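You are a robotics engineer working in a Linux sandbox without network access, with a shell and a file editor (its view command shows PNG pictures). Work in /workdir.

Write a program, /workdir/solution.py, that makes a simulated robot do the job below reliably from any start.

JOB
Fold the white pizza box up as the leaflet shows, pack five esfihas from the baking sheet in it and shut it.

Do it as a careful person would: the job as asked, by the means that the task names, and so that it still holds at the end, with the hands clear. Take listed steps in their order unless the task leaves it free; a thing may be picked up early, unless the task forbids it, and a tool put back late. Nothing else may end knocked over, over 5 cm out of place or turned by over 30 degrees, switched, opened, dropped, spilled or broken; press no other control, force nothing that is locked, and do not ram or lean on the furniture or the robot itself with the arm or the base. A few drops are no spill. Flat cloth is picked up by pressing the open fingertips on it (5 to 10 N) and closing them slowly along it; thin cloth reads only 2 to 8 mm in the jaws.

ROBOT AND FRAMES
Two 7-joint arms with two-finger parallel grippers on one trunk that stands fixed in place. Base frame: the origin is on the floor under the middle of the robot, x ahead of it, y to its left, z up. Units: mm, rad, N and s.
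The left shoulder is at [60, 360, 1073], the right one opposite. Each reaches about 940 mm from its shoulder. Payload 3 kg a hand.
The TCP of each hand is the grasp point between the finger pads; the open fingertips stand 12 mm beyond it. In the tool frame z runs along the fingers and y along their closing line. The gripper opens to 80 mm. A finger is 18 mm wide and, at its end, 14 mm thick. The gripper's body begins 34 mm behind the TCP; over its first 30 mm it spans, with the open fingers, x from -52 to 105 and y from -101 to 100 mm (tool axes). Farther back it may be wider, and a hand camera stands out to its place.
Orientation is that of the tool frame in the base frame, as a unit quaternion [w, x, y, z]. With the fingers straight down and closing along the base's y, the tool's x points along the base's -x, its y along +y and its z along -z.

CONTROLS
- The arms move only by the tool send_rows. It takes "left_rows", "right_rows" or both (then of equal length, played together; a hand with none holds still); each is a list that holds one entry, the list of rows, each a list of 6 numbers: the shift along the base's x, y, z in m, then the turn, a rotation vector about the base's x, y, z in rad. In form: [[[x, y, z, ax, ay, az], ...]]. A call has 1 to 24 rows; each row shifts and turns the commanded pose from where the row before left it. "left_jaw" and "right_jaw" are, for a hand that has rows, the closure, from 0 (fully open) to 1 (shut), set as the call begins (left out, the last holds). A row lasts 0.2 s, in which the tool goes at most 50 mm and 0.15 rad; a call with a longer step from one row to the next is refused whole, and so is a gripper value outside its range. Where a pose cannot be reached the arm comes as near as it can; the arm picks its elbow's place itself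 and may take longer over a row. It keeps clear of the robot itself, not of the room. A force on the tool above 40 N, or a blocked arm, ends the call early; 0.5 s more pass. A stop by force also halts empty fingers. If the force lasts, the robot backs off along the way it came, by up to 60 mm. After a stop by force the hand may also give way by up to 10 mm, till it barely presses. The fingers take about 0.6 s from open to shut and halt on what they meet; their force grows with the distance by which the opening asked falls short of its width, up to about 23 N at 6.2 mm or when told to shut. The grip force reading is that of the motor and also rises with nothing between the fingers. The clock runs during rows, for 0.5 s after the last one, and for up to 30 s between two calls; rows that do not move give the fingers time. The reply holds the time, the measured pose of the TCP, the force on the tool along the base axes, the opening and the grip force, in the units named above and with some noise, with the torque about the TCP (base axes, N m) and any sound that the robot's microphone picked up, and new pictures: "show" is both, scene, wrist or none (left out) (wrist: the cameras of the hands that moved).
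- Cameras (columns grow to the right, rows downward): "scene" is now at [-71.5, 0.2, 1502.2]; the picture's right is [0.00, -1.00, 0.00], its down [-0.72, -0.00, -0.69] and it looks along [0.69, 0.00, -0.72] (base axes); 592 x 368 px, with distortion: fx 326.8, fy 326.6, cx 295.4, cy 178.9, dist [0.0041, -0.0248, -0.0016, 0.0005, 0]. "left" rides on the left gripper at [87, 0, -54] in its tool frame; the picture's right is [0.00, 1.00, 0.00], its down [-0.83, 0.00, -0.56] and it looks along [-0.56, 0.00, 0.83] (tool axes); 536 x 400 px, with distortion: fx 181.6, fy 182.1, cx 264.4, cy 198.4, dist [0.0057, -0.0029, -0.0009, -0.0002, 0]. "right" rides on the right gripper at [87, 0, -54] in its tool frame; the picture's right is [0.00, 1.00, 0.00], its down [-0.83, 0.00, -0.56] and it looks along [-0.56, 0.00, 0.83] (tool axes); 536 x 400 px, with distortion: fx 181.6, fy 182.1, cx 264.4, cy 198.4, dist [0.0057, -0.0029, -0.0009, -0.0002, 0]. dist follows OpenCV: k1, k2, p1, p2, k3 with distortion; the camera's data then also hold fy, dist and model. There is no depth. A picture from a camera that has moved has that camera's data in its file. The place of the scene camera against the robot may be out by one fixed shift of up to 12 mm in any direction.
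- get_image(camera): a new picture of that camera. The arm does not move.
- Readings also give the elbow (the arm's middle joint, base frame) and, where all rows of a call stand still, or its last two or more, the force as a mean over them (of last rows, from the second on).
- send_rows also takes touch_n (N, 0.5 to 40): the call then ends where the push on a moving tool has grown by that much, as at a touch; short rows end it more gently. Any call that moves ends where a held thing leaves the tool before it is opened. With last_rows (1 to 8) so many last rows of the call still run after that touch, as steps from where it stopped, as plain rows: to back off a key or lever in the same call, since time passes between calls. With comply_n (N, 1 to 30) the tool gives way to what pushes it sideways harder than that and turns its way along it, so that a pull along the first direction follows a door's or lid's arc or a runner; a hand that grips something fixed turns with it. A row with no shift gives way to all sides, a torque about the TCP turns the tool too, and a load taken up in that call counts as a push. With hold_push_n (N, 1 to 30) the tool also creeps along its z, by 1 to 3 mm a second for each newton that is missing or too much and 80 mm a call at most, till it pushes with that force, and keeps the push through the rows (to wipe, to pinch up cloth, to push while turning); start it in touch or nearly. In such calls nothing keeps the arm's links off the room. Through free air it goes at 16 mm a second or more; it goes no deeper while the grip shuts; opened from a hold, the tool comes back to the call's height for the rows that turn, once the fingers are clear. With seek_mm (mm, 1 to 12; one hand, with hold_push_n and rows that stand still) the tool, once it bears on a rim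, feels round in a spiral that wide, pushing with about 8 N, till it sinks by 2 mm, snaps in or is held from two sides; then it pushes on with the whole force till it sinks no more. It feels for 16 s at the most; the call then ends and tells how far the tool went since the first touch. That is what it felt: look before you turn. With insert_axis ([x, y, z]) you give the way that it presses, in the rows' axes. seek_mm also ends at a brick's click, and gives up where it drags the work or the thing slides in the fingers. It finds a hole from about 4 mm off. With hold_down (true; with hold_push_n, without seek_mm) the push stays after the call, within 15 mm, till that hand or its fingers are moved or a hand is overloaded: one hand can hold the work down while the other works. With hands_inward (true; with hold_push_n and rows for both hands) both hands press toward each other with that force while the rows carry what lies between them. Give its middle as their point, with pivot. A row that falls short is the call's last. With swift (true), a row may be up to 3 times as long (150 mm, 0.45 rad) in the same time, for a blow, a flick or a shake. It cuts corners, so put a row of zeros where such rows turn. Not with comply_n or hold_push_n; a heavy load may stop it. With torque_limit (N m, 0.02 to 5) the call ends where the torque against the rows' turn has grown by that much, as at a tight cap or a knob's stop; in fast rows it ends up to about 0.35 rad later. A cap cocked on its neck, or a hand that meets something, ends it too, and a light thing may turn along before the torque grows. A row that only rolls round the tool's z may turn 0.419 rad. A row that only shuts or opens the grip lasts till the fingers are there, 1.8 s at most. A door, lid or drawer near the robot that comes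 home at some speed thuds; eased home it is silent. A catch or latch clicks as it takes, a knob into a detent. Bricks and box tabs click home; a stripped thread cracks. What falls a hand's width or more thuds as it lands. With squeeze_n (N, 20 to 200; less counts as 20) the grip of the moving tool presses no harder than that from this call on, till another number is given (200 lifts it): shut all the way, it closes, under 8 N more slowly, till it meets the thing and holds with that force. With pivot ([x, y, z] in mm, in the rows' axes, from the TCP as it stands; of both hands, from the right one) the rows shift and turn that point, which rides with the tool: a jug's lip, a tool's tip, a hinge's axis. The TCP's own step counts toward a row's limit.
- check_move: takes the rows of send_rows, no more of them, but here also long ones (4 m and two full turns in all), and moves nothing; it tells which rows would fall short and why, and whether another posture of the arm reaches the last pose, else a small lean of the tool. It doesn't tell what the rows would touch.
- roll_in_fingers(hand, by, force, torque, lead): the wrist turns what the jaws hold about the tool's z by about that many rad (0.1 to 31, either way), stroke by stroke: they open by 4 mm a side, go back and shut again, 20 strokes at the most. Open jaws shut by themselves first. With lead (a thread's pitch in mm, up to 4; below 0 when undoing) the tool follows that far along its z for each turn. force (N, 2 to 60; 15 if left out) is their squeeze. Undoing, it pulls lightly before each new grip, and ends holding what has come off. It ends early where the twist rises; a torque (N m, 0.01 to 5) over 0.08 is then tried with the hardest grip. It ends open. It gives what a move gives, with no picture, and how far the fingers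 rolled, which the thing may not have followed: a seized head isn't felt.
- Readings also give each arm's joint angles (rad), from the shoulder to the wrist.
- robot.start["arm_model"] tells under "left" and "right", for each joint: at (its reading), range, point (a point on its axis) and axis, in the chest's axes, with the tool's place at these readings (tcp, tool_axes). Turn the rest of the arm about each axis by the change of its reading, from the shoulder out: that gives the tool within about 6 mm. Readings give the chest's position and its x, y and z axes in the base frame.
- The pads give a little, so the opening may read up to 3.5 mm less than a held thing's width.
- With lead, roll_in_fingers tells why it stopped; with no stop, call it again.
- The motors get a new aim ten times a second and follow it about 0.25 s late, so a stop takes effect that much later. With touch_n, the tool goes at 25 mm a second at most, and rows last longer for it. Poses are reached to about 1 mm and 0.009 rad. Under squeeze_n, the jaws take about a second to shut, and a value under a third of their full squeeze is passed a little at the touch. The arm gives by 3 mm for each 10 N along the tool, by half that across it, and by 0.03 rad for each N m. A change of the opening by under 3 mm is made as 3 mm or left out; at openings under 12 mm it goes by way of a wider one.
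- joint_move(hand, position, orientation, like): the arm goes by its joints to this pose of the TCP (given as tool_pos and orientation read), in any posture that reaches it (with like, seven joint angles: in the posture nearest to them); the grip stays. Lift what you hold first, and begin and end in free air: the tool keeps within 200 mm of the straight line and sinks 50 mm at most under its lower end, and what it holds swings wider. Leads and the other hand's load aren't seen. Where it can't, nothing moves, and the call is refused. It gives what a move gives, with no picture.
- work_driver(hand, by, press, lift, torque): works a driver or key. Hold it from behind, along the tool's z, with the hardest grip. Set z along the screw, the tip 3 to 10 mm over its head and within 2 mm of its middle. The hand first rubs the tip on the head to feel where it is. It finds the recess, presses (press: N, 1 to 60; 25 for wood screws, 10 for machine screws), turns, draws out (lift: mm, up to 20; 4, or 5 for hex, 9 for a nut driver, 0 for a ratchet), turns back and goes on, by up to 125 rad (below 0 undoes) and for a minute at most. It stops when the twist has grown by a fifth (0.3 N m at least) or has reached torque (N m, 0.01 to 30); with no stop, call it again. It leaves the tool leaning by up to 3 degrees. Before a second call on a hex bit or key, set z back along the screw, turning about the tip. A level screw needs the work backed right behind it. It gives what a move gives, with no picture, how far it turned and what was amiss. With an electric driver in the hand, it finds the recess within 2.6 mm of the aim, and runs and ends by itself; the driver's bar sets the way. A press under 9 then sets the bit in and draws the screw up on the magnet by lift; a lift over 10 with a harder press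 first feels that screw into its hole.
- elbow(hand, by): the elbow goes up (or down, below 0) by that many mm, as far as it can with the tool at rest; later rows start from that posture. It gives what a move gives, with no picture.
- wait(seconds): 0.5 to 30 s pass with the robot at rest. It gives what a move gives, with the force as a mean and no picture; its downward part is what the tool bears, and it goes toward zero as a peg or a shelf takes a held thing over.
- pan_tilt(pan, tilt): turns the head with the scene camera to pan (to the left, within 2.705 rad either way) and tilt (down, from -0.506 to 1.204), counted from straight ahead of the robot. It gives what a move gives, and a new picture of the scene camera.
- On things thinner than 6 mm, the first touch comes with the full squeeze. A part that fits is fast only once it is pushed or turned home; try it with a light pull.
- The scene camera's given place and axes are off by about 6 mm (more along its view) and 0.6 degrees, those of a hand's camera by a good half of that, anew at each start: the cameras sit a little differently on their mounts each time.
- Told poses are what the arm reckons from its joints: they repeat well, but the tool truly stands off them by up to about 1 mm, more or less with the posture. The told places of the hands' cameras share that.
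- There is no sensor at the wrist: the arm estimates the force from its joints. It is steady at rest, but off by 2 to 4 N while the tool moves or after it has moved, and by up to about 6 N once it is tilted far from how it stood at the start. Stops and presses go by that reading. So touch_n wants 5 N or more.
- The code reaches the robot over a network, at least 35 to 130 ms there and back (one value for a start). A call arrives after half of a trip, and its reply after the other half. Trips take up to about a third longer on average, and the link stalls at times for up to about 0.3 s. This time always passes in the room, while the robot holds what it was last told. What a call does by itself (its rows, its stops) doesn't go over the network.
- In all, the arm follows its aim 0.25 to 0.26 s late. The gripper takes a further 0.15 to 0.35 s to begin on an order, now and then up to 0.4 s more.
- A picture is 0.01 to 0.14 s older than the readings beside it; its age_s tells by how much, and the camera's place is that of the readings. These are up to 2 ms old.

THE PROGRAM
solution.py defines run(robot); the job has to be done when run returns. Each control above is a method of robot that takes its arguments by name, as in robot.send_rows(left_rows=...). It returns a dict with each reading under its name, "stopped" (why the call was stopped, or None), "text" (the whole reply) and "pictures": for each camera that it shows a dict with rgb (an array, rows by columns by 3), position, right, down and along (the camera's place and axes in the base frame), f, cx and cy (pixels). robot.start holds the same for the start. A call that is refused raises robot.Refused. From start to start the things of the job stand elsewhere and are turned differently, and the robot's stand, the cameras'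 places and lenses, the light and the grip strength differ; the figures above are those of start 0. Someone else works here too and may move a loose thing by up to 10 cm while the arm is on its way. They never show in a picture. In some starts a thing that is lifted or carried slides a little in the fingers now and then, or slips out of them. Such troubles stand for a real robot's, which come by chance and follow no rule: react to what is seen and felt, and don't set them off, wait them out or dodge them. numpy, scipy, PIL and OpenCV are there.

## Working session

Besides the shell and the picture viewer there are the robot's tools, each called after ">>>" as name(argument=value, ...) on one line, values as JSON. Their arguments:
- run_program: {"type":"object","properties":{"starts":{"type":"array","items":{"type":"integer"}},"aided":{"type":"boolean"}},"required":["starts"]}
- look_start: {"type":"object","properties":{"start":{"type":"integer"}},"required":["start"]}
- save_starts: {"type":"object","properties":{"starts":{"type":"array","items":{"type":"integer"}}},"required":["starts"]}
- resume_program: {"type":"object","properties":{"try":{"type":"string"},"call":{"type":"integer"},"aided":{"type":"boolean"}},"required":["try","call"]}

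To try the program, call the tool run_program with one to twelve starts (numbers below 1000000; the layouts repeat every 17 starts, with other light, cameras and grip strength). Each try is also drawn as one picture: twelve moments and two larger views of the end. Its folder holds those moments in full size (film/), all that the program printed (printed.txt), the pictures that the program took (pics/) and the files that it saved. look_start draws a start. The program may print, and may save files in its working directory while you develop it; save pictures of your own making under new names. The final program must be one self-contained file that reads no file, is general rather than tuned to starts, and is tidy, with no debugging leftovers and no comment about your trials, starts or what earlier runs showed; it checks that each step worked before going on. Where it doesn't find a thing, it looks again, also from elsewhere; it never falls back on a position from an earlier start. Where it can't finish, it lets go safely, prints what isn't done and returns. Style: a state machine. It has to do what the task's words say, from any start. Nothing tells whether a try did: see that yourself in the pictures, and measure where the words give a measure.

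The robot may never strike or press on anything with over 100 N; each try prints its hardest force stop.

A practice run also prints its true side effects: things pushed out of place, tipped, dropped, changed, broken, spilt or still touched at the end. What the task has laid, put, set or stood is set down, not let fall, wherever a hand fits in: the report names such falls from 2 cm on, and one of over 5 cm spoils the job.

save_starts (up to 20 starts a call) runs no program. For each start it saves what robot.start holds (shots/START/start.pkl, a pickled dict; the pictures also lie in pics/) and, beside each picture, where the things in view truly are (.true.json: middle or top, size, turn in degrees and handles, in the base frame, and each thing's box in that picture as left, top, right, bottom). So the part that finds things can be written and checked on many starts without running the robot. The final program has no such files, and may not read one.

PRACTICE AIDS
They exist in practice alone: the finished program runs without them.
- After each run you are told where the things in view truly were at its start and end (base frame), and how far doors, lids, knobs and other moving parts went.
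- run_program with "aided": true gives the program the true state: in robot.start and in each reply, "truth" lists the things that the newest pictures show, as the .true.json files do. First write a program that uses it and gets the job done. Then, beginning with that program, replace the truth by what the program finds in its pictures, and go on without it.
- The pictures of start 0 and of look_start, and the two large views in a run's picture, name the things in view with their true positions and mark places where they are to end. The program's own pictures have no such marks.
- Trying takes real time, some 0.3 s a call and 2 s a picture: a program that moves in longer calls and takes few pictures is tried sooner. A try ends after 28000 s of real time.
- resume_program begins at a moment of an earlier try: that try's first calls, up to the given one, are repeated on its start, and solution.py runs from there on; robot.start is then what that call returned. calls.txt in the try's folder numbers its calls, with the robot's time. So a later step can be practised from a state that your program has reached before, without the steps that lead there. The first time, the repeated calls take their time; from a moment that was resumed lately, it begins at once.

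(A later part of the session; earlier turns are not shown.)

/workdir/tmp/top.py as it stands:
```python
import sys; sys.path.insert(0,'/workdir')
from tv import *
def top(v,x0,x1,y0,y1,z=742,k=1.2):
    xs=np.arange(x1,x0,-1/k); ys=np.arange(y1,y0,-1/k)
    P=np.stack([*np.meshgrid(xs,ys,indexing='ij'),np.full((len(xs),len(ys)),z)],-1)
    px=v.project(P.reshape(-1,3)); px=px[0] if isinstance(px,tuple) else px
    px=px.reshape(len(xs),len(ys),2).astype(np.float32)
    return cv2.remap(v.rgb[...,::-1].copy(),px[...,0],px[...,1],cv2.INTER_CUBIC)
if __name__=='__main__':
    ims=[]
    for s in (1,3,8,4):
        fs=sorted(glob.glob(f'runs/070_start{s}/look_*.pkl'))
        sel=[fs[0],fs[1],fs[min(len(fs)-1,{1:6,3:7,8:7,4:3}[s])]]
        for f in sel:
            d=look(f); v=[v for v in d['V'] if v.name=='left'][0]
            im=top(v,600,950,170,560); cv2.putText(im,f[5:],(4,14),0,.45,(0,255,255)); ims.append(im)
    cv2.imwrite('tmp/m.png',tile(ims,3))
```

```bash
cd /workdir; cat dry.py ed.py xp.sh; cat tmp/x3.py; cat tmp/w.py
```

```text
# offline dry run: reach margins (mm) of every commanded pose, per call site
import sys,json,pickle
exec(''.join(open(f'/workdir/src/{n}.py').read() for n in('a_geom','b_model','c_vision','d_arms','e_job')))
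import ik as IK
np.set_printoptions(precision=0,suppress=True,linewidth=200)
LAY={0:(458,637,195,-17,661,-145,135),1:(408,642,258,-32,584,-151,-135),2:(458,666,277,-21,661,-194,128),3:(408,639,300,-15,605,-23,107),4:(408,574,327,-32,598,-107,-82),5:(458,672,242,-11,638,-118,139),6:(458,612,224,-18,618,-240,-77),7:(458,628,279,29,710,-140,0),8:(458,708,203,-5,604,-148,-156),9:(408,606,286,-12,619,-143,-104),10:(458,656,206,-1,674,-158,-166),11:(458,641,198,-13,638,-160,104),12:(458,641,264,2,645,-153,-104),13:(408,590,247,-6,638,-156,5),14:(458,628,175,-18,648,-214,108),15:(408,657,292,8,570,-150,0),16:(408,643,248,-27,613,-169,147)}
def margin(h,f):
    d=f.world((0,0,-207))-SHOULDER[h]; a=d@f.axes[:,2]; r=np.sqrt(max(d@d-a*a,0)); return 717-np.hypot(r-88,a)
def dry(n,full=False):
    e,bx,by,byaw,sx,sy,syaw=LAY[n]; rec={}; Q={}
    s=pickle.load(open(f'/workdir/shots/{n}/start.pkl','rb'))
    T=[t for c in('scene','left','right') for t in json.load(open(f'/workdir/shots/{n}/pics/000_{c}.true.json'))['things']]
    E=[vec(*p,744) for p in {tuple(t['centre'][:2]) for t in T if t['name']=='esfiha'}]
    class R: start=s; Refused=KeyError
    job=Job(R); A=job.arms; inside=[]
    def move(ways,gaps=None,**o):
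        fr=sys._getframe(); st=[]
        while fr:
            if fr.f_locals.get('self') is job and fr.f_code.co_name!='run': st.append('%s:%d'%(fr.f_code.co_name,fr.f_lineno-OFF))
            fr=fr.f_back
        for h,ps in ways.items():
            for p in ps:
                k=(st[-1]+('>'+st[0] if len(st)>1 else ''),h[0]); m=margin(h,p)
                if full and m>0:
                    er,Q[h]=IK.ik(h,p.origin,p.axes,Q.get(h))
                    if er>3: er,Q[h]=IK.ik(h,p.origin,p.axes)
                    if er>3: m=-1000-er
                rec[k]=min(rec.get(k,999),m)
            A.aim[h]=ps[-1]
        return 'touch_n' not in o
    A.unwind=lambda *a:None; A.move=move; A.pose=lambda h:A.aim[h]; A.send=lambda *a:True; A.gap=lambda h:9.4; A.squeeze=lambda h:4; A.views=lambda *a:[]
    job.look=lambda *a,**k:0; job.require=job.check_grip=lambda *a:None
    job.edge=Frame.level(e,220,740,0); job.sheet=Frame.level(sx,sy,740,syaw); job.box.update(x=bx,y=by,yaw=byaw)
    def cal(): job.calibrated=True; job.table=job.box['z']=740; return 'overhang'
    job.calibrate=cal
    job.look_in_box=lambda:list(inside); job.look_at_sheet=lambda:([],list(E)); globals()['find_sheet']=lambda *a:job.sheet
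    def pick(m,o):
        h=job.grip_heading(m,o); A.travel({RIGHT:job.over(m,h,75)},830); A.go(RIGHT,job.over(m,h,0)); E[:]=[p for p in E if p is not m]; return m,h
    job.pick_esfiha=pick; carry=job.carry_esfiha
    def carry2(m,h,spot,o): carry(m,h,spot,o); inside.append(spot)
    job.carry_esfiha=carry2; st='overhang'; places=[]
    while st!='done':
        st=getattr(job,st)()
        if st in('near_side','far_ears','wings','shut_lid'): places.append(vec(job.box['x'],job.box['y'],job.box['yaw']))
    return rec,places
OFF=sum(len(open(f'/workdir/src/{n}.py').readlines()) for n in('a_geom','b_model','c_vision','d_arms'))
if __name__=='__main__':
    full='full' in sys.argv; ns=[int(a) for a in sys.argv[1:] if a.isdigit()] or LAY; W={}
    for n in ns:
        rec,pl=dry(n,full); print(n,*pl)
        for k,m in rec.items():
            if m<12: W.setdefault(k,[]).append('%d:%d'%(n,m))
    for k,v in W.items(): print(*k,*v)
def edit(path,*pairs):
    s=open('/workdir/src/'+path).read()
    for a,b in zip(pairs[::2],pairs[1::2]):
        assert s.count(a)==1,(s.count(a),a[:80])
        s=s.replace(a,b)
    open('/workdir/src/'+path,'w').write(s)
def method(path,name,new):
    "replace a method (or top-level def) by name"
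    import re
    s=open('/workdir/src/'+path).read()
    m=re.search(r'^( *)def %s\(.*?(?=^\1(?:def |@|# -----)|^(?:def|class) |^# ------|\Z)'%name,s,re.S|re.M); assert m,name
    tail='\n\n\n' if m.group(0).endswith('\n\n\n') else '\n\n'
    open('/workdir/src/'+path,'w').write(s[:m.start()]+(new.strip('\n')+tail if new else '')+s[m.end():])
#!/bin/bash
# experiment build: ./xp.sh file.py  (parts a-e + harness + experiment's run)
cd /workdir; cat src/[a-e]_*.py src/z_dev.py > solution.py; echo "STOP='-'; RESUME=None" >> solution.py; cat $1 >> solution.py; python3 -c "import ast;ast.parse(open('/workdir/solution.py').read())" && wc -l solution.py
def run(robot):
    spy=Spy(robot); job=spy.job=Job(spy); arms=job.arms
    es=[t for t in robot.start['truth'] if t['name']=='esfiha']
    def now(c):
        spy.wait(seconds=0.5); e=min(spy.E,key=lambda q:np.linalg.norm(q['centre']-c)); return np.rint(e['centre']-c),e['size'],e['tilt']
    plans=[(52,),(51,),(50,),(48.5,),(0,)]
    for t,plan in zip(es,plans):
        c=vec(*t['centre']); m=vec(c[0],c[1],744)
        arms.travel({RIGHT:job.over(m,180,75)},830,{RIGHT:62}); arms.views(RIGHT)
        arms.go(RIGHT,job.over(m,180,0),step=20); o=[]
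        try:
            for g in plan:
                for i in range(3):
                    arms.stay(RIGHT,3,gap=g if i==0 else None,**({'squeeze_n':60} if g==0 else {})); o.append('%.1f/%.1f'%(arms.gap(RIGHT),arms.squeeze(RIGHT)))
            arms.go(RIGHT,job.over(m,180,12),step=10); o.append('up %.1f/%.1f'%(arms.gap(RIGHT),arms.squeeze(RIGHT))); o.append(now(c))
            arms.go(RIGHT,job.over(m,180,0),step=10)
        except Setback as e: o.append(str(e)[:70]+' %.1f/%.1f'%(arms.gap(RIGHT),arms.squeeze(RIGHT)))
        arms.open(RIGHT,62); arms.withdraw(RIGHT,70); print(plan,*o,now(c))
import sys; sys.path.insert(0,'/workdir')
import dry; from dry import *
import ik as IK
from scipy.optimize import least_squares
np.set_printoptions(precision=2)
print(IK.M['right']['range'])
def ik0(h,f,q0,j3=0):
    m,J=IK.chain(h); lo=np.array([j['range'][0] for j in J]); hi=np.array([j['range'][1] for j in J])
    def r(q):
        p,R,_=IK.fk(h,q); return np.r_[p-f.origin,200*IK.vr(R@f.axes.T),30*(q[2]-j3),0.1*(q-q0)]
    s=least_squares(r,np.clip(q0,lo+1e-3,hi-1e-3),bounds=(lo,hi),max_nfev=60); return np.linalg.norm(s.fun[:6]),s.x
for x,y in((538,220),(568,220),(568,290)):
  for psi in (0,10,20):
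    q=vec(1.3,.9,-.1,1.7,-1.5,.9,.9); o=[]
    for z,th,yaw in((80,30,psi),(3,38,psi),(3,50,psi),(3,60,psi),(3,70,psi),(3,80,psi),(3,80,30),(3,80,45),(3,70,45)):
        e,q=ik0(RIGHT,side_grip(Frame.level(x,y,740+z,yaw),RIGHT,th,17),q); o.append('%.1f/%.1f%s'%(q[4],q[5],'!' if e>2 else ''))
    q=vec(-.2,.8,.2,1.6,.4,1.5,-1); p=[]
    for dx,z,th,d in((50,80,75,130),(50,80,42,12),(0,80,42,12),(0,60,50,15),(0,3,80,15),(0,3,120,15),(0,1,62,15)):
        f=side_grip(Frame.level(x,y,740+z,psi).sub((dx,0,0)),LEFT,th,d); e,q=ik0(LEFT,f,q); p.append('%d:%.1f%s'%(margin(LEFT,f),q[5],'!' if e>2 else ''))
    print(x,y,psi,*o,'|',*p)
```

```bash
cd /workdir; cat tmp/tw.py; cat tv.py; cat tmp/x2.py; grep -h "left the tool" runs/07*/log.txt | head -3; python3 tmp/w.py
```

```text
import sys; sys.path.insert(0,'/workdir/tmp'); sys.path.insert(0,'/workdir')
from top import *
ims=[]
for r in sys.argv[1:]:
    fs=sorted(glob.glob(f'runs/{r}/look_*.pkl'))
    for f in (fs[0],fs[-1]):
        d=look(f); v=d['V'][0]; im=top(v,660,1000,180,560,k=1.25); cv2.putText(im,f[5:],(4,14),0,.45,(0,255,255)); ims.append(im)
        t=d['T'].get('checked towel'); print(f,t)
cv2.imwrite('tmp/m.png',tile([ims[i] for i in list(range(0,len(ims),2))+list(range(1,len(ims),2))],len(ims)//2))
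# offline helpers
import pickle,json,time,sys
exec(''.join(open(f'/workdir/src/{n}.py').read() for n in('a_geom','b_model','c_vision')))
np.set_printoptions(precision=1,suppress=True,linewidth=200)
def hand_frame(r,h):
    q=r[h+'_orientation']; return Frame(r[h+'_tool_pos'],Rotation.from_quat([*q[1:],q[0]]).as_matrix())
def blockers(r,cam):
    balls=[]
    for h in (LEFT,RIGHT):
        f=hand_frame(r,h); g=r[h+'_finger_gap']/2; wrist=f.world((0,0,-215)); el=vec(*r[h+'_elbow'])
        rods=[(f.world((0,s*(g+7),3)),f.world((0,s*(g+14),-34)),15) for s in(1,-1)]+[(f.world((0,-80,-66)),f.world((0,80,-66)),46)]
        if cam!=h: rods+=[(f.world((0,0,-100)),wrist,60),(f.world((40,0,-70)),f.world((90,0,-60)),28),(wrist,el,85),(el,vec(60,360 if h==LEFT else -360,1073),85)]
        for a,b,rad in rods: balls+=[(p,rad) for p in np.linspace(a,b,int(np.linalg.norm(b-a)/rad*1.5)+2)]
    return balls
def flat(x,y,yaw,z=740.): return dict(x=x,y=y,z=z,yaw=yaw,pitch=0.,roll=0.,**{n:0. for n in CREASES})
def overlay(v,state,k=2):
    im=cv2.resize(v.rgb[...,::-1],None,fx=k,fy=k,interpolation=cv2.INTER_CUBIC).copy()
    for _,e,P,Tn in sightings(state,[v]):
        z=v.zoom(P); px,n=v.project_edges(P,Tn); o,s=v.nearest_edges(px,n,z,e)
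        for p,oo,ss,u in zip(px,o,s,e.unsure|e.brown): cv2.circle(im,tuple(np.rint((p+.5)*k-.5).astype(int).tolist()),1,((255,200,0) if u else (0,200,0)) if ss>.25 and abs(oo)<1.3*z else (0,0,255),-1)
    return im
def tile(ims,cols):
    h=max(i.shape[0] for i in ims); w=max(i.shape[1] for i in ims); out=np.zeros((h*-(-len(ims)//cols),w*cols,3),np.uint8)
    for k,i in enumerate(ims): out[k//cols*h:k//cols*h+i.shape[0],k%cols*w:k%cols*w+i.shape[1]]=i
    return out
def start(n):
    s=pickle.load(open(f'/workdir/shots/{n}/start.pkl','rb')); m=Counter()
    T=[t for c in('scene','left','right') for t in json.load(open(f'/workdir/shots/{n}/pics/000_{c}.true.json'))['things']]
    return s,[View(c,s['pictures'][c],m,blockers(s,c)) for c in('scene','left','right')],T
import glob
def look(path):
    d=pickle.load(open(path,'rb')); m=Counter(d['mounts'])
    d['V']=[View(n,{**p,'rgb':cv2.imdecode(p['rgb'],1)},m,b) for n,p,b in d['views']]; return d

def truth_state(d):
    b=dict(d['box']); t=d['T']['box']; b.update(x=t['centre'][0],y=t['centre'][1],yaw=t['yaw'])
    b.update({n:d['T'][n]['now'] for n in CREASES if n in d['T']}); return b
def run(robot):
    spy=Spy(robot); job=spy.job=Job(spy); arms=job.arms
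    def true():
        spy.wait(seconds=0.5); t=spy.T['box']; return Frame.level(t['centre'][0],t['centre'][1],740,t['yaw'])
    def shot():
        arms.travel({LEFT:Frame((700,370,1000),hand_down(180,12)),RIGHT:Frame((520,-200,1050),hand_down(180))},950,{LEFT:80}); spy.dump('x',arms.views(LEFT),job.box)
    shot(); box=true()
    def heel(p): return Frame(p,np.eye(3)).tip((0,0,0),hand_down(180,lean_y=38),(0,100,-43))
    p=box.world((-118,85,0))
    arms.travel({LEFT:heel(p+30*Z)},900,{LEFT:0})
    f0=arms.force(LEFT)[2]
    arms.go(LEFT,heel(p-15*Z),step=4,touch_n=5)
    for _ in range(4):
        miss=f0+5-arms.force(LEFT)[2]
        if abs(miss)<1.5: break
        arms.shift(LEFT,-Z*np.clip(miss/3,-2,2))
    print('heel z',arms.pose(LEFT).world((0,100,-43))[2],arms.force(LEFT)[2]-f0)
    def tow():
        arms.views('scene'); arms.views(LEFT); t=spy.T.get('checked towel'); b=spy.T['box']['centre']
        print('%.0f'%box.local(b)[0],None if t is None else np.rint(box.local(t['centre'])[:2]),end='; ')
    tow()
    for i in range(5):
        arms.shift(LEFT,-18*box.axes[:,0],step=0.4); tow()
    arms.shift(LEFT,60*Z)
    shot(); new=true(); print(box.local(new.origin),new.yaw-box.yaw)
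  287 pick_esfiha:1534 R[  44 -206    6] F[0 0 0] g48.3/30 |  stopped in row 5 (right hand): the held thing left the tool; the commanded pose is now the measured one 
SETBACK pack stopped in row 5 (right hand): the held thing left the tool; the commanded pose is now the measured one JL [-0.2  0.   0.1  2.1  0.2  1.1 -1.3] JR [ 0.5  0.7  0.   1.9 -0.1  0.5 -0.7]
[[-2.86234, 2.86234], [-1.72788, 1.72788], [-2.86234, 2.86234], [0.10472, 3.03687], [-2.86234, 2.86234], [-0.57596, 3.12414], [-3.64774, 2.07694]]
538 220 0 -1.5/0.9 -1.5/0.8 -1.3/0.6 -1.0/0.5 -0.6/0.5 -0.3/0.6 -0.2/0.4 -0.1/0.3 -0.4/0.1 | 64:1.4 -32:2.1! 17:1.9 45:1.7 166:0.8 282:-0.4 91:1.2
538 220 10 -1.8/0.8 -1.7/0.7 -1.5/0.5 -1.1/0.4 -0.7/0.4 -0.3/0.5 -0.2/0.4 -0.1/0.3 -0.4/0.1 | 75:1.4 -18:2.1! 29:1.8 57:1.6 173:0.7 284:-0.4 100:1.2
538 220 20 -2.1/0.7 -2.0/0.6 -1.7/0.4 -1.3/0.3 -0.7/0.3 -0.2/0.4 -0.2/0.4 -0.1/0.3 -0.4/0.1 | 90:1.3 1:2.0 48:1.8 74:1.5 183:0.7 286:0.2 114:1.2
568 220 0 -1.6/0.9 -1.5/0.8 -1.3/0.6 -1.0/0.5 -0.6/0.5 -0.3/0.6 -0.2/0.4 -0.0/0.4 -0.2/0.1 | 35:1.5 -61:2.0! -12:2.1! 16:2.2! 137:1.9! 255:1.6! 61:2.0!
568 220 10 -1.8/0.8 -1.8/0.7 -1.5/0.5 -1.1/0.4 -0.6/0.4 -0.2/0.5 -0.2/0.4 -0.0/0.4 -0.2/0.1 | 45:1.4 -48:2.0! 0:2.0 27:1.7 144:0.8 257:-0.3 71:1.3
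568 220 20 -2.1/0.7 -2.1/0.6 -1.7/0.4 -1.2/0.3 -0.7/0.3 -0.2/0.5 -0.2/0.4 -0.0/0.4 -0.2/0.1 | 61:1.4 -28:2.0! 18:1.9 44:1.6 154:0.8 258:0.2 85:1.2
568 290 0 -1.4/0.9 -1.3/0.8 -1.1/0.7 -0.8/0.7 -0.5/0.7 -0.2/0.8 -0.1/0.6 -0.1/0.5 -0.2/0.2 | 45:1.4 -53:2.0! -3:2.1 25:2.2! 148:1.9! 267:1.6! 71:2.0!
568 290 10 -1.7/0.8 -1.6/0.7 -1.2/0.5 -0.9/0.5 -0.5/0.6 -0.2/0.7 -0.1/0.6 -0.1/0.5 -0.2/0.2 | 51:1.4 -45:2.0! 4:2.0 32:1.7 152:0.8 269:-0.3 77:1.3
568 290 20 -1.9/0.7 -1.8/0.5 -1.5/0.4 -1.0/0.4 -0.5/0.4 -0.2/0.6 -0.1/0.6 -0.1/0.5 -0.2/0.2 | 63:1.4 -29:2.1! 17:1.9 45:1.6 160:0.8 270:-0.3 88:1.2
```

```bash
cd /workdir; ls runs | grep -E "^07[23]"; python3 tmp/tw.py $(ls runs | grep "^073") | cut -c1-260
```

```text
072_start1
072_start3
072_start8
073_start1
073_start3
runs/073_start1/look_002.pkl {'name': 'checked towel', 'centre': [874.0, 300.0, 760.0], 'corners': [[982.0, 273.0, 752.0], [900.0, 405.0, 745.0], [787.0, 342.0, 756.0], [815.0, 211.0, 766.0]], 'top_z': 803.0, 'own_corners': [[831.0, 391.0, 745.0], [900.0, 405.
runs/073_start1/look_033.pkl {'name': 'checked towel', 'centre': [835.0, 320.0, 758.0], 'corners': [[938.0, 260.0, 741.0], [848.0, 449.0, 743.0], [730.0, 367.0, 758.0], [792.0, 206.0, 762.0]], 'top_z': 799.0, 'own_corners': [[769.0, 420.0, 746.0], [848.0, 449.
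runs/073_start3/look_002.pkl {'name': 'checked towel', 'centre': [874.0, 400.0, 760.0], 'corners': [[982.0, 374.0, 753.0], [897.0, 506.0, 741.0], [792.0, 449.0, 764.0], [817.0, 311.0, 766.0]], 'top_z': 804.0, 'own_corners': [[828.0, 491.0, 742.0], [897.0, 506.
runs/073_start3/look_032.pkl {'name': 'checked towel', 'centre': [874.0, 400.0, 760.0], 'corners': [[982.0, 374.0, 753.0], [897.0, 506.0, 741.0], [784.0, 443.0, 752.0], [816.0, 311.0, 766.0]], 'top_z': 803.0, 'own_corners': [[827.0, 491.0, 743.0], [897.0, 506.
```

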